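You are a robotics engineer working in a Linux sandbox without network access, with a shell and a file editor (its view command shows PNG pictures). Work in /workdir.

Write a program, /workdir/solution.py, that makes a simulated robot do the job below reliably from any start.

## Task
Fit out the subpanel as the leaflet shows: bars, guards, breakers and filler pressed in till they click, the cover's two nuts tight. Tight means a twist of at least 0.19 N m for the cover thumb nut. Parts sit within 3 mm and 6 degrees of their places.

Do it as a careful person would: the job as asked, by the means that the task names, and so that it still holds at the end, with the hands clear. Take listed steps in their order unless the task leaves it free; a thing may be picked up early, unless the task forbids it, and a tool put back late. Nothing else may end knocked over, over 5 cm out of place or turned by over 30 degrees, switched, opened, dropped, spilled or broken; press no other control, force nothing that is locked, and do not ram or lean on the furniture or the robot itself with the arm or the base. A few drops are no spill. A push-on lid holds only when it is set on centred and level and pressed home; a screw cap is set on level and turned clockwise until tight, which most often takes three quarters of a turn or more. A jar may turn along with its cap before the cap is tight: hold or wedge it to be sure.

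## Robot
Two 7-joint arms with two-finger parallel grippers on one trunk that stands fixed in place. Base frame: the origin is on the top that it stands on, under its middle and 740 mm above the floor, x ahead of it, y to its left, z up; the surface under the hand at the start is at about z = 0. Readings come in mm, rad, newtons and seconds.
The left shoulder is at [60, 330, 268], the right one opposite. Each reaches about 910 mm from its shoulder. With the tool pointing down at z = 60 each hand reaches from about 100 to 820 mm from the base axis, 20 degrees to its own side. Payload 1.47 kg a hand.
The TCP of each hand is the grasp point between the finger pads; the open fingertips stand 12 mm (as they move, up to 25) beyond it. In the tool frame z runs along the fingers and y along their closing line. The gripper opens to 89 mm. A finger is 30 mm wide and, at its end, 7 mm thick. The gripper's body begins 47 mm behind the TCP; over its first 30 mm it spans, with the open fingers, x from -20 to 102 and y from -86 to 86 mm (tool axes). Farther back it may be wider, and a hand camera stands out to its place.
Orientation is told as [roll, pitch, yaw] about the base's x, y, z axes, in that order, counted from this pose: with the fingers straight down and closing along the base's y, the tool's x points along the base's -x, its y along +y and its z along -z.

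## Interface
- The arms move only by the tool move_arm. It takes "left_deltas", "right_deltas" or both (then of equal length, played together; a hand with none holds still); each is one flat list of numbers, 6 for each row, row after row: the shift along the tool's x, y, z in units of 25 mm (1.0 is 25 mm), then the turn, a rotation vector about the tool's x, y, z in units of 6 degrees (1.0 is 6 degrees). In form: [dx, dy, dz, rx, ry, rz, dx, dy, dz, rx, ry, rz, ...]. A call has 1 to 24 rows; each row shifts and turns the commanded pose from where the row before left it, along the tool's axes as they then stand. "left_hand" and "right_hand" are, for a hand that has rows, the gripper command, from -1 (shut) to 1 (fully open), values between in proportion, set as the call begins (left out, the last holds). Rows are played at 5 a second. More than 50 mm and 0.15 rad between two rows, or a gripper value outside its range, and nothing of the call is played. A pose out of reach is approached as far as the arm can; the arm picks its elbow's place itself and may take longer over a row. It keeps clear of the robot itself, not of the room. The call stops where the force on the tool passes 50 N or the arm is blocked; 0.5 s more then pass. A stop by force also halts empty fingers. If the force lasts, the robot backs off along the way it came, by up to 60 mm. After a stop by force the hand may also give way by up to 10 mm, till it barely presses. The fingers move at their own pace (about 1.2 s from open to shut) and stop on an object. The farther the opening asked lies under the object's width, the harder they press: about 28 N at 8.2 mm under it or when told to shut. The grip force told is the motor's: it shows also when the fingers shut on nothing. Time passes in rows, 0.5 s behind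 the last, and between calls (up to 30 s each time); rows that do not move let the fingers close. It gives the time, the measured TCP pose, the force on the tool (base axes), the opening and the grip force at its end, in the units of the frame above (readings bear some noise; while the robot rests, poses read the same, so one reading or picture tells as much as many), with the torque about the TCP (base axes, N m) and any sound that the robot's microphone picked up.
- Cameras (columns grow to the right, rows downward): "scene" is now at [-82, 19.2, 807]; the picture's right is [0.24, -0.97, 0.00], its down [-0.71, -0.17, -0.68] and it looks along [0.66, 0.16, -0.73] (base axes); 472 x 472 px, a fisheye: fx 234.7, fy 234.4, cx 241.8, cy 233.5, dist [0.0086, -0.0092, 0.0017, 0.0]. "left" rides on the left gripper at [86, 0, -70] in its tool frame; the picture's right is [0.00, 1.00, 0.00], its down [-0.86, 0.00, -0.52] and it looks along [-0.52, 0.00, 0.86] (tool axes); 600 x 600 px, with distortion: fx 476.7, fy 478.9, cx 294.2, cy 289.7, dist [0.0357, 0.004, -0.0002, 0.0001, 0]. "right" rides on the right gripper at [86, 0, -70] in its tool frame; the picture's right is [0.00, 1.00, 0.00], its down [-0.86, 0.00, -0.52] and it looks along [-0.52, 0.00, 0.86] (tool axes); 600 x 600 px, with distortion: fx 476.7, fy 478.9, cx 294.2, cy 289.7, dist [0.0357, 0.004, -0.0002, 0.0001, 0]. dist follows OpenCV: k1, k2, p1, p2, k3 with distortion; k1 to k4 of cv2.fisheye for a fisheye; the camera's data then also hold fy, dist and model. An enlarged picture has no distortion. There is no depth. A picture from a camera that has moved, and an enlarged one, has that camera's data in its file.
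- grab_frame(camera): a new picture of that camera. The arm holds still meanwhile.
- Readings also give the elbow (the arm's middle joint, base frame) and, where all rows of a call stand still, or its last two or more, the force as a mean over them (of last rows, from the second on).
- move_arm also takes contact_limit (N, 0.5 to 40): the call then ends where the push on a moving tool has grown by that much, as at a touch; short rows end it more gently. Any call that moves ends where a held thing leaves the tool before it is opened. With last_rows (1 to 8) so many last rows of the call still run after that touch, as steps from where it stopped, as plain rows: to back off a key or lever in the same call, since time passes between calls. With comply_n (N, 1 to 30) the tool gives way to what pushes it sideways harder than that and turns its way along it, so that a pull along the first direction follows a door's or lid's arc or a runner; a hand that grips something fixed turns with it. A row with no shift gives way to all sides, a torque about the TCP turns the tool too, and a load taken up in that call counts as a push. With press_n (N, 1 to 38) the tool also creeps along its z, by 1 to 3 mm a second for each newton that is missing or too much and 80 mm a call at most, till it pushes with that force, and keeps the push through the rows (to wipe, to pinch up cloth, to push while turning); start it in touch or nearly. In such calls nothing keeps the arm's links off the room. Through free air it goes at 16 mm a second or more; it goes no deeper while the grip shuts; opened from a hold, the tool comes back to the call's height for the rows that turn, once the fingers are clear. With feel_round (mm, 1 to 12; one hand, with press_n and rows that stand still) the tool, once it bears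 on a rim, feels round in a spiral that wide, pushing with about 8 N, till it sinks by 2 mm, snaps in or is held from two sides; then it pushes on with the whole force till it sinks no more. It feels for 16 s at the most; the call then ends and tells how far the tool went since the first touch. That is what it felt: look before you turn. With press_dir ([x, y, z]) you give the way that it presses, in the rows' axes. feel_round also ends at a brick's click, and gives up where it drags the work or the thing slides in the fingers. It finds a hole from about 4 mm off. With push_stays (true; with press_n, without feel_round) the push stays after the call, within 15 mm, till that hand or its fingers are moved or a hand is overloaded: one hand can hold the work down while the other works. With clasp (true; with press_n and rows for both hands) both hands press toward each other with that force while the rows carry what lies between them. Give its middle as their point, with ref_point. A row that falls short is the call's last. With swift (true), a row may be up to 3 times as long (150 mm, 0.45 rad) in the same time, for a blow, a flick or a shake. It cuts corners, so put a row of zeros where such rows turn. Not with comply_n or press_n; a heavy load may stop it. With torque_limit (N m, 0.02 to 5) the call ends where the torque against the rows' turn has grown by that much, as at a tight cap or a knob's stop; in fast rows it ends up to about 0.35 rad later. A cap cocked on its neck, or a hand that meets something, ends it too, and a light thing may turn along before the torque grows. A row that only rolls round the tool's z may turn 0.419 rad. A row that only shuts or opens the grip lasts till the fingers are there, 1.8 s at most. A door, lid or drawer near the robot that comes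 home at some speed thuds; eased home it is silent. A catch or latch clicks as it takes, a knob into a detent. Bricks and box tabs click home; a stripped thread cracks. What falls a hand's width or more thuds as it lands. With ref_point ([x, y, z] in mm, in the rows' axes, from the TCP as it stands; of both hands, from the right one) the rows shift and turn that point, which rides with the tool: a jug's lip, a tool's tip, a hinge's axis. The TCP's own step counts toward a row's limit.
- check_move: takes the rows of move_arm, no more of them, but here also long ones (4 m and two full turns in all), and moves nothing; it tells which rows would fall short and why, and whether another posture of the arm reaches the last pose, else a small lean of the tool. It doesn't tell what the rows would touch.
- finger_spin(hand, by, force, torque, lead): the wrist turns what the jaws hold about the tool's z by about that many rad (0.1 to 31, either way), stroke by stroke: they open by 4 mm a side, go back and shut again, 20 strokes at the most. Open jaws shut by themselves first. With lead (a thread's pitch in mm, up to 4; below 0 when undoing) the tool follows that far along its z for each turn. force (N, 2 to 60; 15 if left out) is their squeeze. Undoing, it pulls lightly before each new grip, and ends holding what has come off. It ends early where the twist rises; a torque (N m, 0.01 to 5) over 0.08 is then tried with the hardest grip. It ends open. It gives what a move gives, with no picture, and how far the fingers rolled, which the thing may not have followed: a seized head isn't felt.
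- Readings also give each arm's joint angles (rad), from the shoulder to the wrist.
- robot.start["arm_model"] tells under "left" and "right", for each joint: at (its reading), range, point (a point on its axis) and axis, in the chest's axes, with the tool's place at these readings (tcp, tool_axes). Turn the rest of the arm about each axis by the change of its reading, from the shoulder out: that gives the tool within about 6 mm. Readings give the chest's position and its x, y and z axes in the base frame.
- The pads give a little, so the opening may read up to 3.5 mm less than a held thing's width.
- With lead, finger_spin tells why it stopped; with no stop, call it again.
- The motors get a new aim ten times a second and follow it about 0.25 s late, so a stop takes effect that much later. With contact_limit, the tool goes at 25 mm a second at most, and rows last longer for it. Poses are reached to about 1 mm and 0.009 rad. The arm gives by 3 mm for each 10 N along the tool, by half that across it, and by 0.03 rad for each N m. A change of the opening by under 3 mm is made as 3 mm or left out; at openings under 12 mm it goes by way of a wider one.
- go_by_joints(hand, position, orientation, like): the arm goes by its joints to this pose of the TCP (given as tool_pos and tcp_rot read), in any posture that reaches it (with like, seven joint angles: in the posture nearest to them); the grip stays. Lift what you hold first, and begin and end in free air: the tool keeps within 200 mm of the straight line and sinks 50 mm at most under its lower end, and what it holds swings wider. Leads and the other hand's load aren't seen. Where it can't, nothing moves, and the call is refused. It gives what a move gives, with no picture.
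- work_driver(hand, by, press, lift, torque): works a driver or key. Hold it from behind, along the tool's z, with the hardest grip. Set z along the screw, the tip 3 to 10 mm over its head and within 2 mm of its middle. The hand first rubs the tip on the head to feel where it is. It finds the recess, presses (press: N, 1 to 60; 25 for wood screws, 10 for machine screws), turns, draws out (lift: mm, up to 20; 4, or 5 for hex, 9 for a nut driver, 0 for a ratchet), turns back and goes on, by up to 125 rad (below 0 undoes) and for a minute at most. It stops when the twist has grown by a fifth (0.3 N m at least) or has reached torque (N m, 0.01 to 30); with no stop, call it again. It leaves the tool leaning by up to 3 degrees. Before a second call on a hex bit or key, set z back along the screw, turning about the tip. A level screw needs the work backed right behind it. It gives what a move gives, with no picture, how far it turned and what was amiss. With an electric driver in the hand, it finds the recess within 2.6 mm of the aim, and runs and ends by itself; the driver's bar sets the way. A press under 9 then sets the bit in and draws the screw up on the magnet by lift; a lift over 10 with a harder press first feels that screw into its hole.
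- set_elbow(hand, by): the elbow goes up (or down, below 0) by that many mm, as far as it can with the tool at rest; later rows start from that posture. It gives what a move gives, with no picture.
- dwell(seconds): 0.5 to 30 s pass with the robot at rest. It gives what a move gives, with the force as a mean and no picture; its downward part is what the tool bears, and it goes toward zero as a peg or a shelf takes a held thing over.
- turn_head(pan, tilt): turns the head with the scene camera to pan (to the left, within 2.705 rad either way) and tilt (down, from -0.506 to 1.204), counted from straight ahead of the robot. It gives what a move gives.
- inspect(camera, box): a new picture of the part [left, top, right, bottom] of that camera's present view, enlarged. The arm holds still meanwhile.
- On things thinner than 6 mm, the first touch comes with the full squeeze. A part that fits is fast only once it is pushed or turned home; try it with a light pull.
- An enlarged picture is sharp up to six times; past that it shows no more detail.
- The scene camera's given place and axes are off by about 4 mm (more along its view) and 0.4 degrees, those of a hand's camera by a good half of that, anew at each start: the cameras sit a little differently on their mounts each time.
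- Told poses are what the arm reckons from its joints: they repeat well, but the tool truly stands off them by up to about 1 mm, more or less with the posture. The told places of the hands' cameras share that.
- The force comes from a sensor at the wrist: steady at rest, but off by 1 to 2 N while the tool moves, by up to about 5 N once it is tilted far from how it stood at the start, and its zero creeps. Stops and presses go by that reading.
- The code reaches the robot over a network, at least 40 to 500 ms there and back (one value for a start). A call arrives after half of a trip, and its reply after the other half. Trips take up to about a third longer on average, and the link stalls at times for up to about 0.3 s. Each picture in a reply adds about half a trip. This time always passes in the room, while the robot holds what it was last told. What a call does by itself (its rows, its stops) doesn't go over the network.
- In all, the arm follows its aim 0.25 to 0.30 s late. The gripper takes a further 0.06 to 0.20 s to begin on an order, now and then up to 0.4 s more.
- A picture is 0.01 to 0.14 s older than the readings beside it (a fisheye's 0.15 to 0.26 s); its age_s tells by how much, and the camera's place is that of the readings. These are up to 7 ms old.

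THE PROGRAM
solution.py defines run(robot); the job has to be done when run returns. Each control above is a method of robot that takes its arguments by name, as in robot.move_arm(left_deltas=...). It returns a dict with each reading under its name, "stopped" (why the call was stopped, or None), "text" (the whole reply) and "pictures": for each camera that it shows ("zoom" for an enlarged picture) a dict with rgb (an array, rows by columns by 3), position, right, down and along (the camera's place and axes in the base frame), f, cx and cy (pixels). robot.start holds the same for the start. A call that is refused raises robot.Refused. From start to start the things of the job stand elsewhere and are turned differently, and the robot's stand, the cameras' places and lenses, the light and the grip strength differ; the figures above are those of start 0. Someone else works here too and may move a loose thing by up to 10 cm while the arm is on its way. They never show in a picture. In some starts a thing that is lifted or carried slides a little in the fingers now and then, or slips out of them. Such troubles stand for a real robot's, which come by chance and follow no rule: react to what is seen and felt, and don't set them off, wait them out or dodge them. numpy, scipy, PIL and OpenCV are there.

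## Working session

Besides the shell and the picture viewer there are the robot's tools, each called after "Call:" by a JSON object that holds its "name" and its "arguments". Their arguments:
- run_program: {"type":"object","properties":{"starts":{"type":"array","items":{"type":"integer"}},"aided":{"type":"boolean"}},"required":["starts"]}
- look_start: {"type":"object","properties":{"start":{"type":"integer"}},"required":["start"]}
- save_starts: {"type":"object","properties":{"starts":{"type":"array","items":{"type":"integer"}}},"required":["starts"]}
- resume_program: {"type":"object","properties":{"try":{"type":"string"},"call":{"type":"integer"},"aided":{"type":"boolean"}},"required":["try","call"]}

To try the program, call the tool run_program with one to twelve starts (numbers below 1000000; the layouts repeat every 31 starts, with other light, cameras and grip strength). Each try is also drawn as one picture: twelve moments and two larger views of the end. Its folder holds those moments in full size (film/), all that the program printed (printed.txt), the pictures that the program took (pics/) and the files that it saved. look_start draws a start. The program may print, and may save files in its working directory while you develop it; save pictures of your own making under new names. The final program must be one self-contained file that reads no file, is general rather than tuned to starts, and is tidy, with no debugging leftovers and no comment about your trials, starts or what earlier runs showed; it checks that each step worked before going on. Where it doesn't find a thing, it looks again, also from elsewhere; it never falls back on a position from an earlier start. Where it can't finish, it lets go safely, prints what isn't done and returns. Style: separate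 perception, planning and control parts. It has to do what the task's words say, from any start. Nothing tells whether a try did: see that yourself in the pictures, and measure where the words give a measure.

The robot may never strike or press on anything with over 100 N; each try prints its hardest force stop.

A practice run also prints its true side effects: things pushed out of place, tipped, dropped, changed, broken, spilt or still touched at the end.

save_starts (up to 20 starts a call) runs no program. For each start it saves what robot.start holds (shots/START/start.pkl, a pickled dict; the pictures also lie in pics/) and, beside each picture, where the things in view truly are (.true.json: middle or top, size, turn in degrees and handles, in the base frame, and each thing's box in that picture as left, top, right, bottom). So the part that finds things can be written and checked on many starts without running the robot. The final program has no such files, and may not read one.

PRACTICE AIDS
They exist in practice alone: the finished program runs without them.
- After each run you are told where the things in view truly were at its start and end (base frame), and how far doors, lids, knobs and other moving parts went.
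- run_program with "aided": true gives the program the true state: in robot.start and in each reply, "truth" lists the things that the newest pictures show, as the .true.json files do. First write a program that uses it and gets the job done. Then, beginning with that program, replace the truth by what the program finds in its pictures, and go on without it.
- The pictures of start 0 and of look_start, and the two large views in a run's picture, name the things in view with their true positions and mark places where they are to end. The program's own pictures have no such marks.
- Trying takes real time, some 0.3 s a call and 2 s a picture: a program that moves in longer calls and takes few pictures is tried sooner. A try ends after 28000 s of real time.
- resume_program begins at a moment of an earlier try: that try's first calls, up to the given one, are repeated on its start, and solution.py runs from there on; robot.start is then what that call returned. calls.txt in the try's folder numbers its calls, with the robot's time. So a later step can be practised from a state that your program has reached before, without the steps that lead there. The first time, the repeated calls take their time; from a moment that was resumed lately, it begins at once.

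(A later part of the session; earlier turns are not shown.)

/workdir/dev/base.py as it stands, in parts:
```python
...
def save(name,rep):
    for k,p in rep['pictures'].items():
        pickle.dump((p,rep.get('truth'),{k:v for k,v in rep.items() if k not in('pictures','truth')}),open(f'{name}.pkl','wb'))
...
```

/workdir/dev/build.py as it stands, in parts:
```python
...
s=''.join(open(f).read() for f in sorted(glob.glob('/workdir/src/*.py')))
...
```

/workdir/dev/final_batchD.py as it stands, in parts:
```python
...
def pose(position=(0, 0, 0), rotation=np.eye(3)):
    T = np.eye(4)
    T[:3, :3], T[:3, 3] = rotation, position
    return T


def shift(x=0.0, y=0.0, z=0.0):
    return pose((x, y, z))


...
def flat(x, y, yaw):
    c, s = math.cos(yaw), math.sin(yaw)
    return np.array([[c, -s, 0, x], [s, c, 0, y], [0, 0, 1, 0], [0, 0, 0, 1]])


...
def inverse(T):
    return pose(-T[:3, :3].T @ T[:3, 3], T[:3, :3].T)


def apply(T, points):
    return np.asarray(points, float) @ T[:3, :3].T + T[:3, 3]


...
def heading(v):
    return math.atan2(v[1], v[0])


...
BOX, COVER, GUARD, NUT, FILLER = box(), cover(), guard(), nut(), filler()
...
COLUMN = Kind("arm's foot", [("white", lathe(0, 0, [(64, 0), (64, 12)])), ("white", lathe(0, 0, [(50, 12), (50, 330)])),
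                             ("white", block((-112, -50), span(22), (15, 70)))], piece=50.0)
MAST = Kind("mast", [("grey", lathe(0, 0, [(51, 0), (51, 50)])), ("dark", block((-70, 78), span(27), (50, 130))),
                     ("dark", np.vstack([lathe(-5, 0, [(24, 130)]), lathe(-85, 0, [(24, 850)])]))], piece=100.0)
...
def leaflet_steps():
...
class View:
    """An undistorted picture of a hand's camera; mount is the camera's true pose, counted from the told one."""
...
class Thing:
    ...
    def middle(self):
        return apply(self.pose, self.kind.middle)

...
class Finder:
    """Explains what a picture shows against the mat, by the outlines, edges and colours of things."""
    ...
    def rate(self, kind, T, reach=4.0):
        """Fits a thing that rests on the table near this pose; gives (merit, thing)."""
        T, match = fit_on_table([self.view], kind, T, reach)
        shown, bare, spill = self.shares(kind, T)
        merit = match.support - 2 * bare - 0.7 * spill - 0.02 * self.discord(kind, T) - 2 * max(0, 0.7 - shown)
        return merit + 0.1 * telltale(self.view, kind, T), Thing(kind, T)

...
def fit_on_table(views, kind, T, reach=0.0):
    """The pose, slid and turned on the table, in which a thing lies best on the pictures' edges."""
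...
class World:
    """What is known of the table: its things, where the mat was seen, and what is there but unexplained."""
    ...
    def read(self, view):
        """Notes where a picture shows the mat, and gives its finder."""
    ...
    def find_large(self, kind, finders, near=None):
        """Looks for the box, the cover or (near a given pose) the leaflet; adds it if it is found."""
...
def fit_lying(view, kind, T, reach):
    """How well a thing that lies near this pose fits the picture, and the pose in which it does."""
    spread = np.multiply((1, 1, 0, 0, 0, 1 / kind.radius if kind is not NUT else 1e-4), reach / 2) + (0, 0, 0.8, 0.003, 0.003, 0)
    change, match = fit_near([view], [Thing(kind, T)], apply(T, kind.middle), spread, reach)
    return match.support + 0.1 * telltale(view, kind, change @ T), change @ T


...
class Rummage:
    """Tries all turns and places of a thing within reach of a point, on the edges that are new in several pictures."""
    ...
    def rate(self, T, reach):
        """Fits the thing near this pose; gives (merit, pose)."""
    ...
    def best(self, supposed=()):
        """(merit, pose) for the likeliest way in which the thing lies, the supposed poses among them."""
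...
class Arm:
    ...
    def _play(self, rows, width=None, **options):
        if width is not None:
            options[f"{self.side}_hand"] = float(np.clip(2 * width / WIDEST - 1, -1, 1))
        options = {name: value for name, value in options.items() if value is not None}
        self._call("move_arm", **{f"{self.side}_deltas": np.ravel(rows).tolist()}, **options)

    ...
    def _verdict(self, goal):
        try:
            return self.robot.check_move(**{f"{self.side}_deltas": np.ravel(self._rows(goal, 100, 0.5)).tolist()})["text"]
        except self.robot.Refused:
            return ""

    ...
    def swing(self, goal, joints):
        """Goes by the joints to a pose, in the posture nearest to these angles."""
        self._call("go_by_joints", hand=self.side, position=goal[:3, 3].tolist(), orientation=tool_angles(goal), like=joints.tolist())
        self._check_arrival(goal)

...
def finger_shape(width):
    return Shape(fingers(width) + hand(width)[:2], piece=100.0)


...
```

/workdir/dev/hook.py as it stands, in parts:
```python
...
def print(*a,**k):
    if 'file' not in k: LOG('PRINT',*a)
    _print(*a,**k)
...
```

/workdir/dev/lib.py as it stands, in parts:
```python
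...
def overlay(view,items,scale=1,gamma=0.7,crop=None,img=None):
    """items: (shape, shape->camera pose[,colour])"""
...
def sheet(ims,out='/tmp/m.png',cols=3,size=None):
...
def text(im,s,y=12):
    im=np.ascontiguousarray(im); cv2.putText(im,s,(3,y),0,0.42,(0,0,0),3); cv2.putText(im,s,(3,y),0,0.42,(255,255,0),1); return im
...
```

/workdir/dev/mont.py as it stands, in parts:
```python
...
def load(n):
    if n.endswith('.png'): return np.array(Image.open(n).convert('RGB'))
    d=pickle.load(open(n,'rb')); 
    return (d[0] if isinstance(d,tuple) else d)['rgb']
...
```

```bash
cd /workdir; cat src/d_tumbled.py
```

```text
# =============================================================================
# Perception, part 3: a part that has tumbled into any pose, from several pictures
# =============================================================================

SLANTS = 12  # into how many directions the edges of a picture are sorted


def directions(count):
    """Unit vectors spread evenly over the sphere, from the top down."""
    z, angle = 1 - (2 * np.arange(count) + 1) / count, 2.39996 * np.arange(count)
    return np.column_stack([np.sqrt(1 - z ** 2) * np.cos(angle), np.sqrt(1 - z ** 2) * np.sin(angle), z])


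def slant(runs):
    """The direction of lines in a picture, counted in slants."""
    return np.arctan2(runs[..., 1], runs[..., 0]) * (SLANTS / math.pi)


def lookalikes(kind):
    """The turns and slides after which a thing takes up about the same room, none among them."""
    size, found = kind.shape.high - kind.shape.low, []
    for R in Rotation.create_group("O").as_matrix():
        T = pose(kind.middle, R) @ pose(-kind.middle)
        if np.allclose(np.abs(R) @ size, size, rtol=0.32) and all(kind.gap(T, other) > 2 for other in found):
            found.append(T)
    return [T for T in found if kind is not COVER or T[2, 2] > 0] + kind.slides


def pieces_in_view(view, kind, T):
    """The pixels of the middles of a thing's visible edge pieces, and from there to their ends."""
    index = kind.shape.visible(apply(inverse(T), view.pose[:3, 3]))
    points = apply(T, kind.shape.middle[index])
    at = view.project(points)
    keep = view.inside(at) & ~view.blocked(points, (kind.shape, T))
    return at[keep], (view.project(points + kind.shape.half[index] @ T[:3, :3].T) - at)[keep]


def new_edges(view, things):
    """For each slant: how far each pixel is from a sharp edge of about that slant that none of these things accounts for."""
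    known = np.tile(np.uint8(view.outline(view.blockers[0][0].solids, view.tool, 5)), (SLANTS, 1, 1))
    for thing in things:
        for at, run in zip(*pieces_in_view(view, thing.kind, thing.pose)):
            for k in range(-2, 3):
                cv2.line(known[(round(slant(run)) + k) % SLANTS], *np.rint([at - run, at + run]).astype(int).tolist(), 1, 3)
    pixels, (u, v) = np.mgrid[:view.size[0], :view.size[1]].T, np.mgrid[-7:8, -7:8][::-1]
    tone, slopes, crests = np.sqrt((view.rgb + np.float32(20)) / 255), [], []
    for angle in np.arange(SLANTS) * math.pi / SLANTS:
        across = np.array([-math.sin(angle), math.cos(angle)])
        depth = u * across[0] + v * across[1]
        kernel = depth * np.exp(-0.5 * (depth ** 2 + (u * across[1] - v * across[0]) ** 2 / 3 ** 2))
        slope = norm(cv2.filter2D(tone, -1, kernel / (kernel * depth).sum()))
        beside = [[view.sample(pixels + s * by * across, slope) for s in SIDES] for by in (1, 3)]
        slopes.append(slope)
        crests.append((slope >= np.max(beside[0], 0)) * (slope - np.min(beside[1], 0)))
    grain = cv2.medianBlur(np.uint8(np.minimum(1e4 * np.min(slopes, 0), 255)), 21) / 1e4
    edges = (np.array(crests) > 0.005 + 3.5 * grain) & (slopes > 0.8 * np.max(slopes, 0)) & (slopes > 0.4 * widen(np.max(slopes, 0), 2))
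    maps = []
    for some in edges & (known == 0):
        _, labels, stats, _ = cv2.connectedComponentsWithStats(np.uint8(some))
        maps.append(cv2.distanceTransform(np.uint8(~some | (stats[labels, 2:4].max(2) < 6)), cv2.DIST_L2, 3))
    return np.float16(np.minimum(maps, 100))


class Rummage:
    """Tries all turns and places of a thing within reach of a point, on the edges that are new in several pictures."""

    def __init__(self, views, mats, things, kind, point, reach):
        self.views, self.kind = views, kind
        self.things = [thing for thing in things if thing.kind not in (MAST, COLUMN)]
        self.known = np.vstack([apply(thing.pose, skin(thing.kind, 3)) for thing in self.things])
        self.finders = [Finder(view, mats[view.camera]) for view in views]
        self.maps = [new_edges(view, self.things) for view in views]
        self.cell = max(3.0, kind.radius / 13)
        self.rim = math.ceil(kind.radius / self.cell)  # the cells round the space in which the thing's middle may lie
        wide, high = round(reach / self.cell) + self.rim, round(120 / self.cell) + self.rim
        self.grid = np.mgrid[-self.rim:high + 1, -wide:wide + 1, -wide:wide + 1][::-1].transpose(1, 2, 3, 0) * self.cell + (*point[:2], 0)
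        self.lines = directions(240)[:120]

    def _gather(self):
        """For each direction and each cell: how well the pictures bear out an edge there."""
        total = np.zeros((len(self.lines),) + self.grid.shape[:3], np.int8)
        coarse, size = self.grid[4::8, 4::8, 4::8], self.grid.shape[:3]
        spread = np.ix_(*[np.minimum(np.arange(n) // 8, m - 1) for n, m in zip(size, coarse.shape)])
        for view, maps in zip(self.views, self.maps):
            near = np.exp(-0.5 * (np.float32(maps) / float(0.96 * self.cell * view.f / view.pose[2, 3])) ** 2)
            near = np.int8(100 / len(self.views) * (near - near.mean(0))).reshape(SLANTS, -1)
            index = np.array([np.rint(pixels) @ (1, view.size[0]) * view.inside(pixels) for pixels in map(view.project, self.grid)], np.int32)
            near[:, 0] = 0
            for layer, line in zip(total, self.lines):
                slants = np.rint(slant(view.project(coarse + line) - view.project(coarse))).astype(np.int32) % SLANTS
                layer += near.take((slants * near.shape[1])[spread] + index)
        for layer in total:
            layer[:] = np.where(layer > 0, np.int16(layer) ** 2 // 100, layer // 4)
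        taken = np.rint((np.vstack([self.known, self.known + 2 * Z]) - self.grid[0, 0, 0]) / self.cell).astype(int)[:, ::-1]
        total[(..., *taken[((taken >= 0) & (taken < size)).all(1)].T)] = -8
        total[:, :self.rim] = -30
        return total.reshape(len(total), -1)

    def guesses(self, most):
        """The poses whose edges, as seen from above, are borne out best."""
        kind, shape, size, evidence = self.kind, self.kind.shape, self.grid.shape[:3], self._gather()
        strides = np.array([1, size[2], size[1] * size[2]])
        start = self.rim * strides.sum()
        inner = np.pad(np.zeros(np.subtract(size, 2 * self.rim), np.int16), self.rim, constant_values=-9999).ravel()[start:-start]
        step, found = min(20 * DEG, 2.8 * self.cell / kind.radius), []
        for up in directions(round(4 * math.pi / step ** 2)):
            if heading(up) % (2 * math.pi) > max(2 * math.pi / kind.repeat, 2 * step) or kind is COVER and up[2] < 0.8:
                continue
            index = shape.visible(1e4 * up)
            points, runs = shape.middle[index] - kind.middle, unit(shape.half[index])
            keys = np.column_stack([np.floor(points / (3 * self.cell) + 0.37), np.abs(runs).argmax(1)])
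            some = np.unique(keys, axis=0, return_index=True)[1]
            some = some[np.abs(runs[some] @ up) < 0.9]
            tilt = righting(up)
            for yaw in np.arange(0, 2 * math.pi - step / 2, step):
                T = flat(0, 0, yaw) @ tilt
                lines = np.abs(apply(T, runs[some]) @ self.lines.T).argmax(1)
                score = inner.copy()
                for line, offset in zip(lines, start + np.rint(apply(T, points[some]) / self.cell).astype(int) @ strides):
                    score += evidence[line, offset:offset + len(score)]
                best = score.argmax()
                found.append((score[best] / math.sqrt(len(some)), pose(self.grid.reshape(-1, 3)[start + best]) @ T @ pose(-kind.middle)))
        poses = []
        for _, T in sorted(found, key=first, reverse=True)[:40 * most]:
            if len(poses) < most and all(kind.gap(T, other) > 0.5 * kind.radius for other in poses):
                poses.append(T)
        return poses

    def unease(self, T):
        """How deep a thing in this pose would stick in others, or how far it would float from them."""
        kind, points = self.kind, apply(T, skin(self.kind, 3))
        near = self.known[norm(self.known - apply(T, kind.middle)) < kind.radius + 10]
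        others = [thing for thing in self.things if norm(thing.middle - apply(T, kind.middle)) < kind.radius + thing.kind.radius]
        depths = [thing.kind.shape.depth(apply(inverse(thing.pose), points)).max() for thing in others]
        return abs(max(-points[:, 2].min(), kind.shape.depth(apply(inverse(T), near)).max(initial=-10), *depths))

    def rate(self, T, reach):
        """Fits the thing near this pose; gives (merit, pose)."""
        kind = self.kind
        change, match = fit_near(self.views, [Thing(kind, T)], apply(T, kind.middle), np.repeat((0.6 * reach, 0.8 * reach / kind.radius), 3), reach)
        T, novel = change @ T, []
        for view, maps in zip(self.views, self.maps):
            at, run = pieces_in_view(view, kind, T)
            novel += list(maps[(np.rint(slant(run)).astype(int) % SLANTS, *np.rint(at).astype(int).T[::-1])] < 1.5)
        discord = np.median([finder.discord(kind, T) for finder in self.finders])
        screws = np.mean([telltale(view, kind, T) for view in self.views])
        fit = match.support * match.seen / (match.seen + 30) + sum(novel) / (len(novel) + 30)
        return fit - 0.02 * discord + 0.1 * screws - 0.15 * max(0, self.unease(T) - 1.5 - kind.radius / 100), T

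    def best(self, supposed=()):
        """(merit, pose) for the likeliest way in which the thing lies, the supposed poses among them."""
        rated = sorted((self.rate(T, 2 * self.cell) for T in [*supposed, *self.guesses(16)]), key=first, reverse=True)
        best = rated[0]
        for start in (rated[0], next((entry for entry in rated if self.kind.gap(entry[1], rated[0][1]) > self.kind.radius), None), None):
            T = (start or best)[1]
            best = max([best] + [self.rate(T @ alias, 4) for alias in lookalikes(self.kind)], key=first)
        return best[0], self.kind.settled(best[1])
```

```bash
cd /workdir; export OMP_NUM_THREADS=1 OPENBLAS_NUM_THREADS=1; R=runs/046_start670978; awk '$2>1330 && $2<1565' $R/calls.txt | tr '\n' ';' | sed 's/ s / /g; s/move_arm/m/g; s/go_by_joints/J/g; s/inspect/I/g; s/check_move/c/g'; echo; python3 - <<'EOF'
import glob,json,numpy as np,os
R='/workdir/runs/046_start670978'
fs=sorted(glob.glob(R+'/pics/*_zoom.json'),key=lambda f:int(os.path.basename(f).split('_')[0]))
print(json.load(open(fs[0])).keys())
for f in fs:
    n=int(os.path.basename(f).split('_')[0]); j=json.load(open(f))
    if 690<n<1000 and j['f']<520: print(n,np.round(j['position']).astype(int).tolist(),np.round(j['along'],2).tolist(),end=' | ')
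EOF
```

```text
695 1331.0 m;696 1331.1 I;697 1332.8 m;698 1334.5 m;699 1336.0 m;700 1338.6 m;701 1339.9 J;702 1342.3 J;703 1343.5 J;704 1345.1 J;705 1346.8 J;706 1348.6 J;707 1348.7 c;708 1352.6 m;709 1352.7 I;710 1354.1 m;711 1355.9 m;712 1357.2 m;713 1358.5 m;714 1359.5 c;715 1359.6 c;716 1362.0 m;717 1363.5 m;718 1366.4 J;719 1369.3 J;720 1369.4 c;721 1372.1 m;722 1372.2 I;723 1373.8 m;724 1376.0 m;725 1377.5 m;726 1380.5 m;727 1383.3 J;728 1387.4 J;729 1387.5 c;730 1389.6 m;731 1389.7 I;732 1392.0 m;733 1392.9 m;734 1393.8 m;735 1399.3 m;736 1400.7 m;737 1402.0 m;738 1403.3 m;739 1404.4 m;740 1405.9 m;741 1407.2 m;742 1408.1 c;743 1408.2 c;744 1410.1 m;745 1411.6 m;746 1414.1 J;747 1414.2 c;748 1417.1 m;749 1417.2 I;750 1418.7 m;751 1420.5 m;752 1422.0 m;753 1424.9 m;754 1426.6 J;755 1427.5 m;756 1432.2 m;757 1434.1 J;758 1434.2 I;759 1436.4 I;760 1442.1 I;761 1447.6 I;762 1452.0 I;763 1456.5 I;764 1459.8 I;765 1467.1 J;766 1468.6 J;767 1469.9 J;768 1471.1 J;769 1474.2 J;770 1476.7 J;771 1479.9 J;772 1483.3 m;773 1485.8 J;774 1488.2 J;775 1488.3 I;776 1490.2 I;777 1494.3 I;778 1497.0 I;779 1500.9 I;780 1504.8 I;781 1508.4 I;782 1518.1 J;783 1518.3 I;784 1520.2 I;785 1524.3 I;786 1528.1 I;787 1533.3 I;788 1538.2 I;789 1541.7 I;790 1550.1 J;791 1553.0 J;792 1556.4 J;793 1558.4 J;794 1559.9 J;795 1560.0 I;796 1562.6 I;
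dict_keys(['position', 'right', 'down', 'along', 'f', 'cx', 'cy', 'age_s'])
708 [264, 603, 84] [0.18, -0.79, -0.59] | 718 [538, 524, 150] [0.16, -0.57, -0.8] | 731 [529, 559, 175] [0.14, -0.5, -0.85] | 740 [329, 62, 238] [0.0, 0.52, -0.86] | 760 [62, 509, 72] [-0.04, 0.87, -0.48] | 775 [552, 512, 151] [-0.0, -0.48, -0.88] | 789 [552, 566, 175] [-0.0, -0.51, -0.86] | 798 [329, 6, 236] [-0.0, 0.52, -0.86] | 816 [383, -247, 127] [-0.45, 0.26, -0.86] | 826 [343, -71, 340] [0.0, 0.0, -1.0] | 848 [202, -294, 315] [0.28, 0.49, -0.82] | 857 [321, -398, 314] [0.28, 0.49, -0.82] | 869 [645, 89, 313] [-0.49, -0.28, -0.83] | 879 [94, -141, 357] [0.3, 0.17, -0.94] | 891 [326, -185, 381] [-0.0, -0.0, -1.0] | 903 [482, -158, 380] [-0.0, 0.0, -1.0] | 911 [266, -26, 379] [0.0, 0.0, -1.0] | 924 [409, -202, 128] [-0.4, 0.32, -0.86] | 928 [370, -113, 490] [-0.0, -0.0, -1.0] | 942 [412, -204, 128] [-0.4, 0.32, -0.86] | 946 [373, -116, 489] [0.0, 0.0, -1.0] | 955 [514, 78, 314] [-0.28, -0.49, -0.83] | 966 [53, -122, 313] [0.57, 0.0, -0.82] | 980 [424, -210, 381] [0.0, 0.0, -1.0] | 988 [318, -181, 381] [0.0, 0.0, -1.0] | 
```

```bash
cd /workdir; export OMP_NUM_THREADS=1 OPENBLAS_NUM_THREADS=1; cat > /tmp/v.py <<'EOF'
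exec(open('/workdir/dev/lib.py').read())
R='/workdir/runs/046_start670978'
def V(n):
    f=f'{R}/pics/{n:03d}_zoom.json'; j=json.load(open(f)); j['rgb']=cv2.imread(f[:-5]+'.png')[...,::-1].copy(); v=View(j); v.blockers=[(finger_shape(89),v.tool),(COLUMN.shape,shift(60,330)),(COLUMN.shape,shift(60,-330)),(MAST.shape,shift())]; return v
ALL=sorted(int(os.path.basename(f).split('_')[0]) for f in glob.glob(R+'/pics/*_zoom.json'))
WIDE=[n for n in ALL if json.load(open(f'{R}/pics/{n:03d}_zoom.json'))['f']<520]
EOF
python3 - <<'EOF'
exec(open('/tmp/v.py').read())
sheet([text(V(n).rgb.copy(),str(n)) for n in (816,826,848,857,869,879,924,928,942,955,966,946)],'/tmp/m.png',4,400)
print([(n,np.round(V(n).pose[:3,3]).astype(int).tolist()) for n in WIDE if n>990])
EOF
```

```text
[(1000, [480, -135, 380]), (1008, [312, -15, 380]), (1016, [528, 595, 380]), (1018, [231, 418, 380]), (1020, [27, 616, 379]), (1026, [-42, 246, 380]), (1031, [-39, 393, 380]), (1042, [31, 444, 379]), (1045, [439, 119, 380]), (1047, [323, -113, 490]), (1069, [217, -300, 315]), (1078, [326, -398, 315]), (1090, [645, 89, 314]), (1100, [95, -145, 356]), (1114, [332, -191, 381]), (1125, [487, -158, 380]), (1133, [266, -26, 380]), (1144, [-226, 163, 315]), (1153, [170, -104, 314]), (1156, [434, -24, 380]), (1164, [211, -76, 380]), (1174, [411, -204, 127]), (1178, [371, -116, 490]), (1191, [414, -207, 127]), (1195, [374, -119, 490]), (1208, [415, -209, 127]), (1212, [375, -122, 490]), (1222, [516, 72, 314]), (1233, [83, -18, 314]), (1248, [608, -320, 316]), (1256, [311, -191, 381]), (1268, [479, -151, 380]), (1276, [322, -29, 379]), (1284, [440, 108, 380]), (1288, [352, -134, 490]), (1310, [219, -306, 315]), (1322, [541, -368, 315]), (1333, [236, 106, 357]), (1344, [270, -309, 359]), (1355, [558, 72, 314]), (1364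, [233, -110, 380]), (1372, [501, -144, 380]), (1384, [408, -211, 127]), (1388, [365, -124, 490]), (1397, [90, -106, 313]), (1408, [667, 27, 314]), (1421, [394, -214, 381]), (1432, [468, -208, 380]), (1445, [427, -217, 111]), (1449, [372, -119, 490]), (1458, [513, 76, 313]), (1470, [78, -17, 313]), (1485, [607, -317, 315]), (1493, [309, -189, 381]), (1504, [474, -147, 380]), (1512, [324, -32, 380]), (1521, [482, 296, 380]), (1523, [388, -87, 475]), (1525, [282, 93, 421]), (1527, [554, 6, 431]), (1529, [189, -204, 410]), (1531, [388, -261, 440]), (1533, [372, -124, 340]), (1557, [214, -306, 315]), (1569, [655, 42, 314]), (1582, [646, -212, 314]), (1599, [407, -208, 127]), (1603, [358, -126, 489]), (1616, [409, -211, 127]), (1620, [370, -124, 490]), (1633, [410, -212, 127])]
```

View /tmp/m.png

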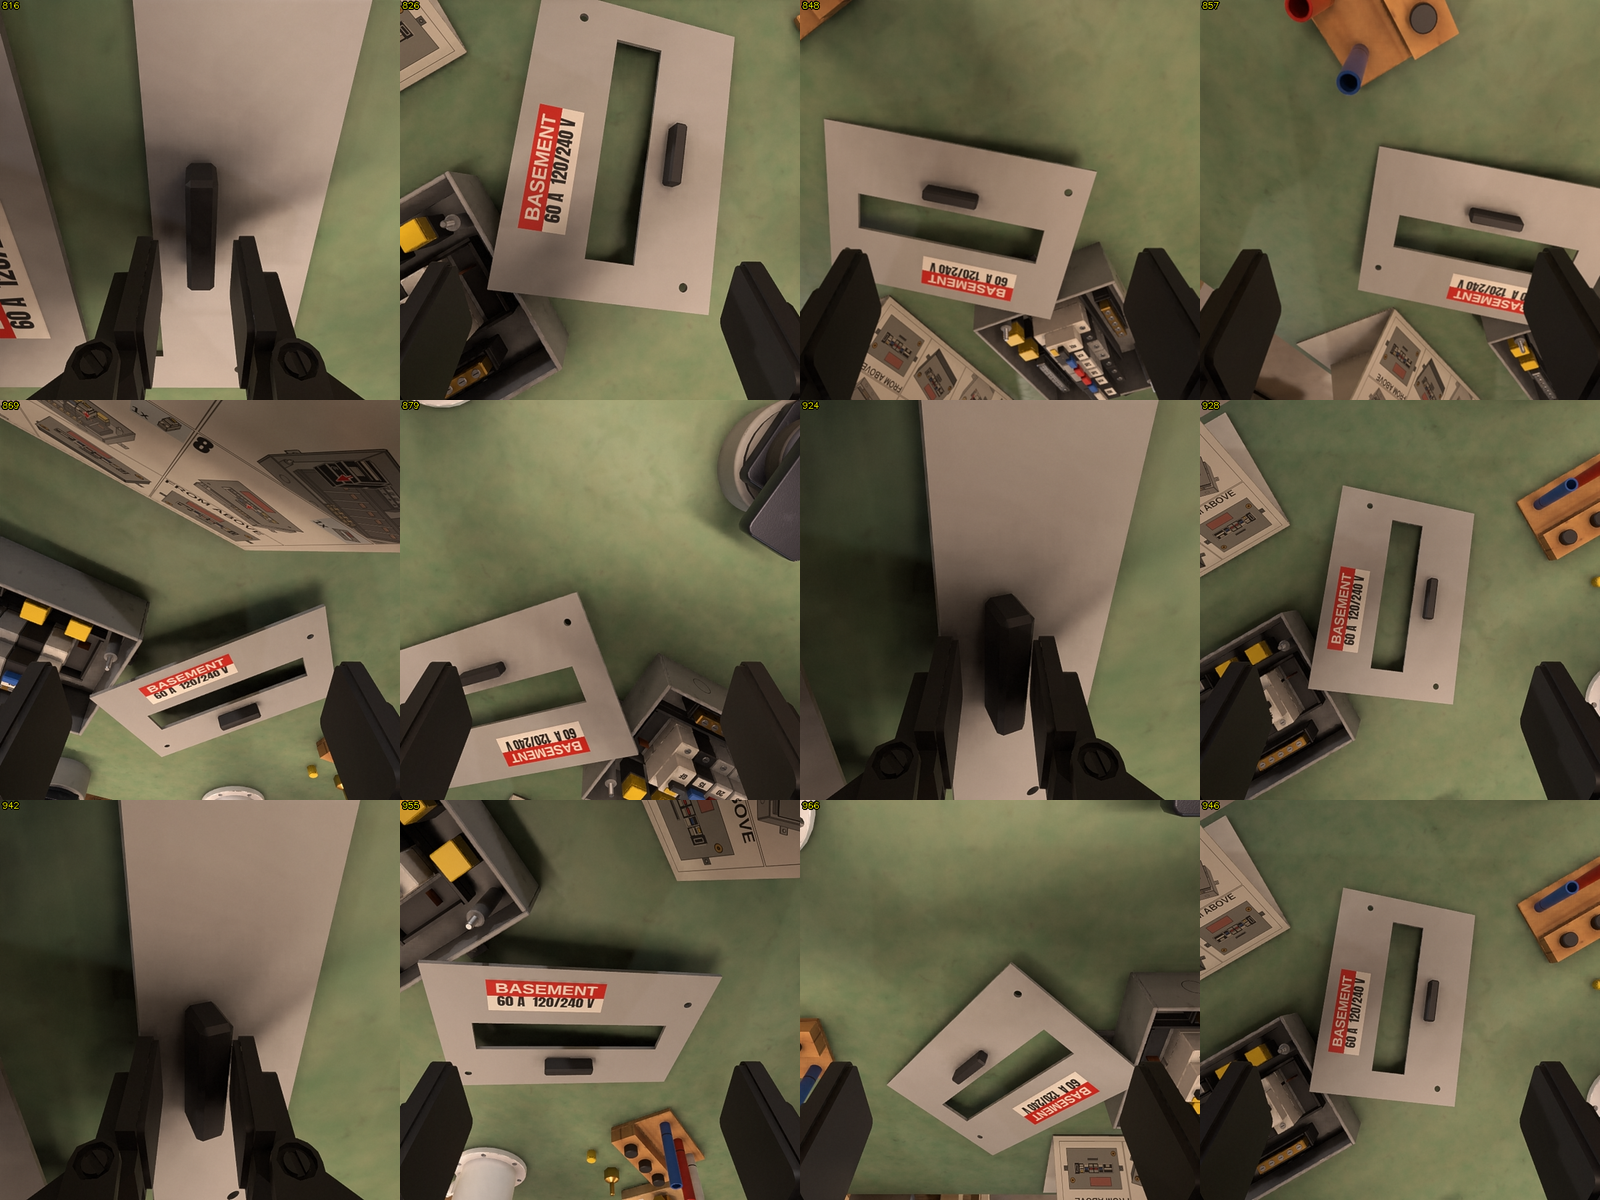

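```bash
cd /workdir; export OMP_NUM_THREADS=1 OPENBLAS_NUM_THREADS=1; cat > /tmp/w.py <<'EOF'
exec(open('/tmp/v.py').read())
box=Thing(BOX,flat(330,160,-math.pi/2),False)
steps=leaflet_steps()[:10]
fitted=[Thing(s.kind,box.pose@s.seat,False) for s in steps]
known=[box]+fitted
def VV(n):
    v=V(n); v.blockers+=[(t.kind.shape,t.pose) for t in known]; return v
ims=[]
for top,group in eval(sys.argv[1]):
    v=VV(top); w=World([]); w.things=list(known); w.box=box
    w.table[:]=True; f=Finder(v,None); w.mats[v.camera]=f.mat
    c=w.find_large(COVER,[f]); T0=c.pose
    print(top,'flat',apply(T0,COVER.middle),'support',fit_on_table([v],COVER,T0,4)[1].support)
    views=[VV(n) for n in group]; t=time.time()
    r=Rummage(views,{views[0].camera:f.mat},known,COVER,np.append(c.middle[:2],35),25)
    print(' flat merit',r.rate(T0,4)[0])
    m,T=r.best([T0]); print(' merit %.2f'%m,apply(T,COVER.middle),'up',T[:3,2],'yaw %.0f'%math.degrees(heading(T[:,0])),'t %.0f'%(time.time()-t),flush=True)
    for n in (924,942):
        print('  confirm',n,fit_lying(VV(n),COVER,T,6)[0],fit_lying(VV(n),COVER,T0,6)[0])
    np.save(f'/tmp/cover{top}.npy',T)
    ims+=[overlay(u,[(COVER.shape,inverse(u.pose)@T)]) for u in (views[0],views[-1],VV(924))]
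sheet(ims,f'/tmp/m{top}.png',3,450)
EOF
(python3 /tmp/w.py "[(928,(826,848,857,869,879))]" > /tmp/w1.txt 2>&1 &); python3 /tmp/w.py "[(1288,(1310,1322,1333,1344,1355))]"; sleep 3; cat /tmp/w1.txt; cat dev/exp16.py; cat dev/build.py
```

```text
Traceback (most recent call last):
  File "/tmp/w.py", line 12, in <module>
    c=w.find_large(COVER,[f]); T0=c.pose
                                  ^^^^^^
AttributeError: 'NoneType' object has no attribute 'pose'

def work(s):
    _G['failed']=[]
    s.planner.refused.clear()
    s.do(s.todo[0]); s.todo.pop(0)
Job.work=work
LIMIT=1e9; _G["t1"]=None
_w=Job.work
def work(s):
    global LIMIT; LIMIT=time.time()-_G['t0']+620; _w(s)
Job.work=work
"""build.py [final | dev [state.pkl] [extra.py]]"""
import sys,glob,zlib,base64,ast
s=''.join(open(f).read() for f in sorted(glob.glob('/workdir/src/*.py')))
if sys.argv[1]!='final':
    s+=open('/workdir/dev/hook.py').read()
    for a in sys.argv[2:]:
        s+='\nRESUME=%r\n'%base64.b64encode(zlib.compress(open(a,'rb').read())).decode() if a.endswith('.pkl') else open(a).read()
ast.parse(s); open('/workdir/solution.py','w').write(s)
Traceback (most recent call last):
  File "/tmp/w.py", line 12, in <module>
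    c=w.find_large(COVER,[f]); T0=c.pose
                                  ^^^^^^
AttributeError: 'NoneType' object has no attribute 'pose'
```

```bash
cd /workdir; export OMP_NUM_THREADS=1 OPENBLAS_NUM_THREADS=1; sed -i 's/c=w.find_large(COVER,\[f\]); T0=c.pose/T0=fit_on_table([v],COVER,flat(372,-119,-38*DEG),20)[0]; c=Thing(COVER,T0)/' /tmp/w.py; (python3 /tmp/w.py "[(928,(826,848,857,869,879))]" > /tmp/w1.txt 2>&1 &); python3 /tmp/w.py "[(1288,(1523,1525,1527,1529,1531))]"; sleep 3; cat /tmp/w1.txt; cat dev/hook.py
```

```text
1288 flat [ 375.1  -119.23   11.  ] support 0.2884551508275504
 flat merit 0.27420794704712953
 merit 1.15 [ 372.61 -123.37   50.25] up [ 0.01 -0.24  0.97] yaw -37 t 31
  confirm 924 0.3011033055070531 0.17390842153990715
  confirm 942 0.3269439369713993 0.20556006309804375
928 flat [ 370.74 -115.17   11.  ] support 0.3024774532621153
 flat merit 0.17023097165124307
 merit 0.92 [ 366.51 -119.02   47.83] up [ 0.   -0.21  0.98] yaw -38 t 30
  confirm 924 0.2800023410942847 0.19899320590468497
  confirm 942 0.2846322207670002 0.20505903497325084

# ---------------- development hooks (never in the final file)
import pickle,time,base64,zlib,os
np.set_printoptions(precision=2,suppress=True,linewidth=200)
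_log=open('log.txt','w'); _G=dict(n=0,clock=0,truth={},t0=time.time(),job=None)
def LOG(*a): print(f"[{_G['n']} {_G['clock']:.0f}s {time.time()-_G['t0']:.0f}]",*a,file=_log,flush=True)
def SAY(*a): LOG(*a); _print(*a)
_print=print
def print(*a,**k):
    if 'file' not in k: LOG('PRINT',*a)
    _print(*a,**k)
def six(T): return np.append(T[:3,3],rotvec(T)/DEG)
class Spy:
    def __init__(s,r): s._r=r; s.start=r.start; s.Refused=r.Refused
    def __getattr__(s,name):
        f=getattr(s._r,name)
        def g(**k):
            _G['n']+=1
            if time.time()-_G['t0']>LIMIT: raise TimeUp()
            t0=time.time()
            try: rep=f(**k)
            except s._r.Refused as e: LOG('  REFUSED',name,str(e)[:150],{a:np.array(v) for a,v in k.items() if a in('position','like')},[a.joints for a in _G['job'].body.arms.values() if a.side==k.get('hand')]); raise
            e=_G.setdefault('T',{}).setdefault(name,[0,0]); e[0]+=1; e[1]+=time.time()-t0
            _G['clock']=rep.get('clock',_G['clock'])
            t=rep.get('truth')
            if t:
                _G['truth']=t['things'] if isinstance(t,dict) else t
                _G.setdefault('all',{}).update({(o['name'],tuple(o['centre'])):o for o in _G['truth']})
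            side=k.get('hand') or ('left' if 'left_deltas' in k else 'right')
            if name=='check_move':
                if 'every row' not in rep['text'] and 'another posture' not in rep['text']: LOG('  check',rep['text'][:200].replace('\n',' '))
            elif name!='inspect':
                extra={a:v for a,v in rep.items() if not a.startswith(('left_','right_','chest','head','stop')) and 'joints allow' not in a and a not in('text','pictures','truth','clock','arm_model') and v is not None}
                opts={a:v for a,v in k.items() if not a.endswith('deltas') and a not in('hand','position','orientation','like','press_dir')}
                if opts or extra or rep['stopped'] or norm(np.array(rep[side+'_ft_force']))>6:
                    LOG('  ',name,side[0],{a:round(v,2) if isinstance(v,float) else v for a,v in opts.items()},'p',np.array(rep[side+'_tool_pos']),'F',np.array(rep[side+'_ft_force']),'M',np.array(rep[side+'_torque']),'w',rep[side+'_width'],extra or '',(rep['stopped'] or '')[:90])
            return rep
        return g
def draw_match(tag,match):
    views=list({id(t[0]):t[0] for t in match.terms}.values())
    for j,v in enumerate(views):
        im=cv2.resize((255*(v.rgb/255.)**0.65).astype('uint8'),None,fx=1.5,fy=1.5,interpolation=cv2.INTER_CUBIC)
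        for (view,sh,place),e,fit in zip(match.terms,match.edges,getattr(match,'fits',[])):
            if view is not v: continue
            T=place(match.x); i=e.index
            a=(v.pixels(apply(T,sh.middle[i]-0.4*sh.half[i]))+.5)*1.5-.5; b=(v.pixels(apply(T,sh.middle[i]+0.4*sh.half[i]))+.5)*1.5-.5
            for p,q,f in zip(a,b,fit): cv2.line(im,tuple((p*16).astype(int)),tuple((q*16).astype(int)),(0,255,255) if f>0.4 else (255,60,200),1,cv2.LINE_AA,4)
        cv2.imwrite(f"o{_G['n']:04d}_{tag}{j or ''}.jpg",im[...,::-1],[1,80])
def keep(tag,view,**k):
    pickle.dump(dict(png=cv2.imencode('.png',view.rgb)[1],f=view.f,centre=view.centre,told=view.told,pose=view.pose,camera=view.camera,
        things=[(t.kind.name,t.pose,t.loose) for t in _G['job'].world.things],width=_G['job'].body.arms[view.camera].width,truth=_G['truth'],**k),open(f"k{_G['n']:04d}_{tag}.pkl",'wb'))
def wrapf(name,after,owner=None):
    f=getattr(owner,name) if owner else globals()[name]
    def g(*a,**k):
        r=f(*a,**k); after(r,*a,**k); return r
    if owner: setattr(owner,name,g)
    else: globals()[name]=g
def _hand(r,view,kind,held,reach):
    LOG(' in hand',kind.name,six(shift(z=-15)@r[0]@inverse(held)@shift(z=15)),'sup %.2f seen %.0f'%(r[1].support,r[1].seen),r[1].doubt[:3]); draw_match('hand',r[1]); keep('hand',view,kind=kind.name,held=held)
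wrapf('fit_in_hand',_hand)
def _box(r,view,things,about): LOG(' box fit',r[1].x*[1,1,1,1e3,1e3,1e3],'sup %.2f seen %.0f'%(r[1].support,r[1].seen)); draw_match('box',r[1])
wrapf('fit_box',_box)
def _cal(r,views,things): LOG(' calib',r[2].x*[1,1,1e3,1,1,1,1e3,1e3,1e3],'sup %.2f'%r[2].support,len(views),r[2].doubt[:6]); draw_match('cal',r[2])
wrapf('calibrate',_cal)
def _lying(r,view,kind,T,reach):
    LOG(' pregrasp',kind.name,reach,'merit %.2f'%r[0],'moved',(r[1]-T)[:3,3],'%.1f'%kind.gap(r[1],T))
    if _G.get('pre')!=_G['n']: _G['pre']=_G['n']; draw_match('pre',_G['near']); keep('pre',view,kind=kind.name,T=T)
wrapf('fit_near',lambda r,*a:_G.update(near=r[1]))
wrapf('fit_lying',_lying)
def _rum(r,s,sup=()):
    for T in sup: LOG(' VET moved %.1f'%s.kind.gap(T,r[1]),'rest',s.kind.rest_of(T),'>',s.kind.rest_of(r[1]))
    LOG(' RUMMAGE',s.kind.name,'merit %.2f'%r[0],apply(r[1],s.kind.middle),'up',r[1][2,:3],[(o['name'],o['centre'],o['tilt']) for o in _G['truth'] if norm(np.array(o['centre'])-apply(r[1],s.kind.middle))<40])
    s.rate(r[1],1); draw_match('rum',_G['near'])
    for k,v in enumerate(s.views): keep(f'rum{k}',v,kind=s.kind.name,T=r[1])
wrapf('best',_rum,Rummage)
wrapf('search',lambda r,s,kind,count=1,spot=None:spot is None or LOG(' searched',kind.name,count,spot),Scout)
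def _id(r,finder,at,kinds,*a,**k):
    LOG(' identify',r and '%.2f %s rest %d'%(r[0],r[1].kind.name,r[1].kind.rest_of(r[1].pose)),finder.view.ground(at,10)[:2]); keep('id',finder.view,at=at,mat=finder.mat,found=r and (r[0],r[1].kind.name,r[1].pose))
wrapf('identify',_id,Finder)
def _rv(r,s,point): LOG(' reviewed',point,[(t.kind.name,t.kind.rest_of(t.pose),t.middle) for t in s.world.things if t.loose and norm(t.middle-point)<200],[(o['name'],o['centre'],o['tilt']) for o in _G['truth'] if norm(np.array(o['centre'])-point)<200])
wrapf('review',_rv,Scout)
def _loc(r,s,arm,kind,seat): LOG(' off seat',kind.name,'%.1f'%r,'sup %.2f'%_G['near'].support); draw_match('seat',_G['near'])
wrapf('off_seat',_loc,Scout)
_fin=Handler.finish
def finish(s): LOG('FINISH',s.kind.name); return _fin(s)
Handler.finish=finish
def _cf(r,s,arm,thing):
    if r is None: LOG(' REPLAN',thing.kind.name)
wrapf('confirm',_cf,Scout)
def _lean(T): return math.degrees(math.atan2(T[2,0],-T[2,2]))
_pick=Handler.pick
def pick(s):
    thing,m=s.thing,s.move
    LOG('MOVE',thing.kind.name,m.side,'from',thing.middle,'r%d'%thing.kind.rest_of(thing.pose),'final' if m.final else 'rest %d'%thing.kind.rest_of(m.goal),'lean %.0f>%.0f w %.0f/%.0f'%(_lean(thing.pose@m.grip.tool),_lean(m.goal@m.grip.tool),m.grip.width,m.opening),'to',m.goal[:3,3]); return _pick(s)
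Handler.pick=pick
_touch=Arm.touch
def touch(s,goal,step,force):
    r=_touch(s,goal,step,force); LOG(' TOUCH',r,(s.tool-goal)[:3,3],s.clicked); return r
Arm.touch=touch
wrapf('shortfall',lambda r,s:r and LOG(' SHORT',r),Handler)
_arr=Arm._check_arrival
def arr(s,goal,*a):
    e=s.tool[:3,3]-goal[:3,3]; _G.setdefault('E',[]).append((_G['n'],*e,*rotvec(pose(rotation=s.tool[:3,:3]@goal[:3,:3].T))/DEG))
    if norm(e)>2: LOG('  MISS',e,'F',s.force,s.text[:300].replace('\n',' | ') if norm(e)>6 else '')
    return _arr(s,goal,*a)
Arm._check_arrival=arr
def _route(r,s,side,tool,joints,goal,width,load=None,*a):
    if r and load:
        qs=[s.arms[side].solve(r.lift,joints,14,False)[0][0]]+[q for _,q in r.waypoints]; P=s.arms[side].forward(np.vstack([np.linspace(a,b,8) for a,b in zip(qs,qs[1:])]))[0]
        LOG(' CARRY',load.kind.name,'low %.0f'%apply_each(P,apply(load.pose,load.kind.shape.corners))[...,2].min(1).max(),'len %.0f'%norm(np.diff(P[:,:3,3],axis=0)).sum(),'direct %.0f'%norm((goal-tool)[:2,3]),len(r.waypoints))
wrapf('route',_route,Planner)
KINDS={k.name:k for k in PARTS+[BOX,COVER,LEAFLET,COLUMN,MAST]}
def state(job,robot):
    w=job.world
    return dict(things=[(t.kind.name,t.pose,t.loose,t in w.fitted) for t in w.things],maps=[np.packbits(m) for m in(w.clear,w.strange,w.table)],mats=w.mats,todo=len(job.todo),refused=job.planner.refused,
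        arms={k:(a.mount,a.calibrated,a.aim) for k,a in job.body.arms.items()},start={k:v for k,v in robot.start.items() if k in('arm_model','chest position')},n=_G['n'])
def restore(job,d):
    w=job.world; w.things[:]=[Thing(KINDS[n],T,l) for n,T,l,_ in d['things']]; w.fitted=[t for t,e in zip(w.things,d['things']) if e[3]]; w.box=[t for t in w.things if t.kind is BOX][0]
    w.clear,w.strange,w.table=[np.unpackbits(m).reshape(w.clear.shape)>0 for m in d['maps']]; w.inland=widen(w.table,-8)>0; w.mats=d['mats']; job.todo=job.todo[len(job.todo)-d['todo']:]; job.planner.refused=d['refused']
    if hasattr(job,'body'):
        for k,a in job.body.arms.items(): a.mount,a.calibrated,aim=d['arms'][k]; a.aim=aim if norm(aim[:3,3]-a.tool[:3,3])<3 else a.tool
_adv=Job.advance
def advance(s,step,*a):
    LOG('STEP',step.name); pickle.dump(state(s,_G['robot']),open(f"s{_G['n']:04d}.pkl",'wb')); return _adv(s,step,*a)
Job.advance=advance
RESUME=None
import traceback
class TimeUp(BaseException): pass
def work(s):
    _G['failed']=[]
    while s.todo and len(_G['failed'])<2:
        try: s.do(s.todo[0])
        except Exception as e:
            print('FAILED',s.todo[0].name,repr(e)[:200]); LOG(traceback.format_exc()); _G['failed'].append(s.todo[0].name)
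            if s.body.load: return
        s.todo.pop(0)
Job.work=work
LIMIT=11500
def run(robot):
    d=RESUME and pickle.loads(zlib.decompress(base64.b64decode(RESUME)))
    robot=_G['robot']=Spy(robot)
    if d: robot.start={**robot.start,**d['start']}; _G['n']=d['n']
    job=_G['job']=Job(robot)
    try:
        if d: restore(job,d)
        else: job.prepare(); LOG('FOUND',Counter(t.kind.name for t in job.world.things if t.loose))
        job.work()
    except Setback as e: print('Stopped:',e)
    except TimeUp: print('TIME UP')
    finally:
        if job.world.box: pickle.dump(state(job,robot),open('end.pkl','wb'))
        global LIMIT; LIMIT+=200
        try: job.leave()
        except TimeUp: pass
        np.save('E.npy',np.array(_G.get('E',[]))); LOG('END',{k:(v[0],round(v[1]/v[0],1)) for k,v in _G.get('T',{}).items()},'cpu %.0f'%time.process_time(),'rss',__import__('resource').getrusage(0).ru_maxrss//1024); _print('left',len(job.todo),'failed',_G.get('failed'),'calls',_G['n'],'clock',_G['clock'],'real %.0f'%(time.time()-_G['t0']))
```

```bash
cd /workdir; cmp solution.py dev/final_batchD.py && echo "solution.py = tested version"; diff -rq src src_bak12 && echo "src unchanged"
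```

```text
solution.py = tested version
src unchanged
```

View /tmp/m1288.png

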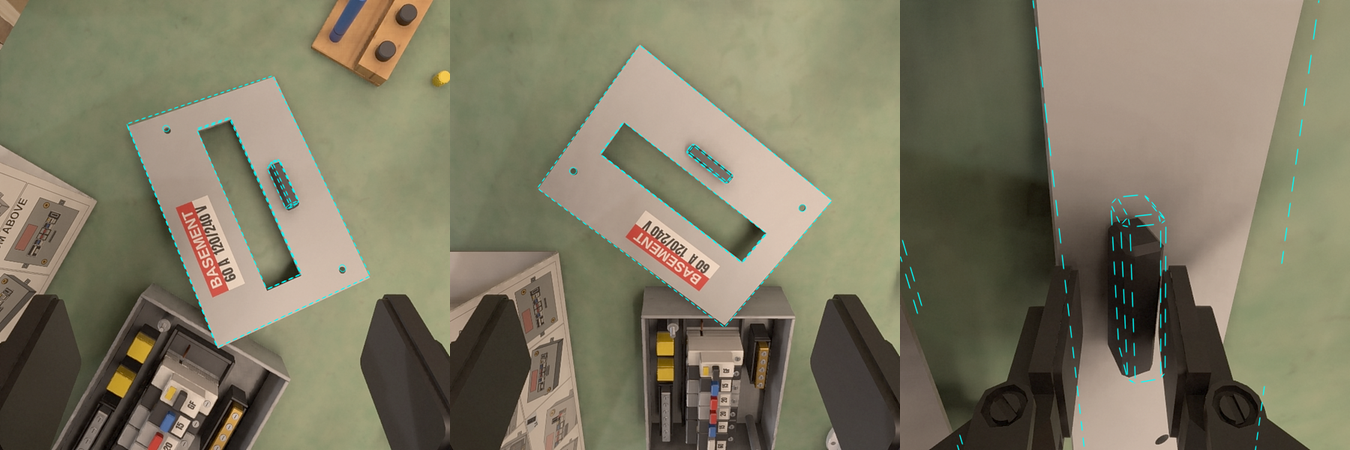

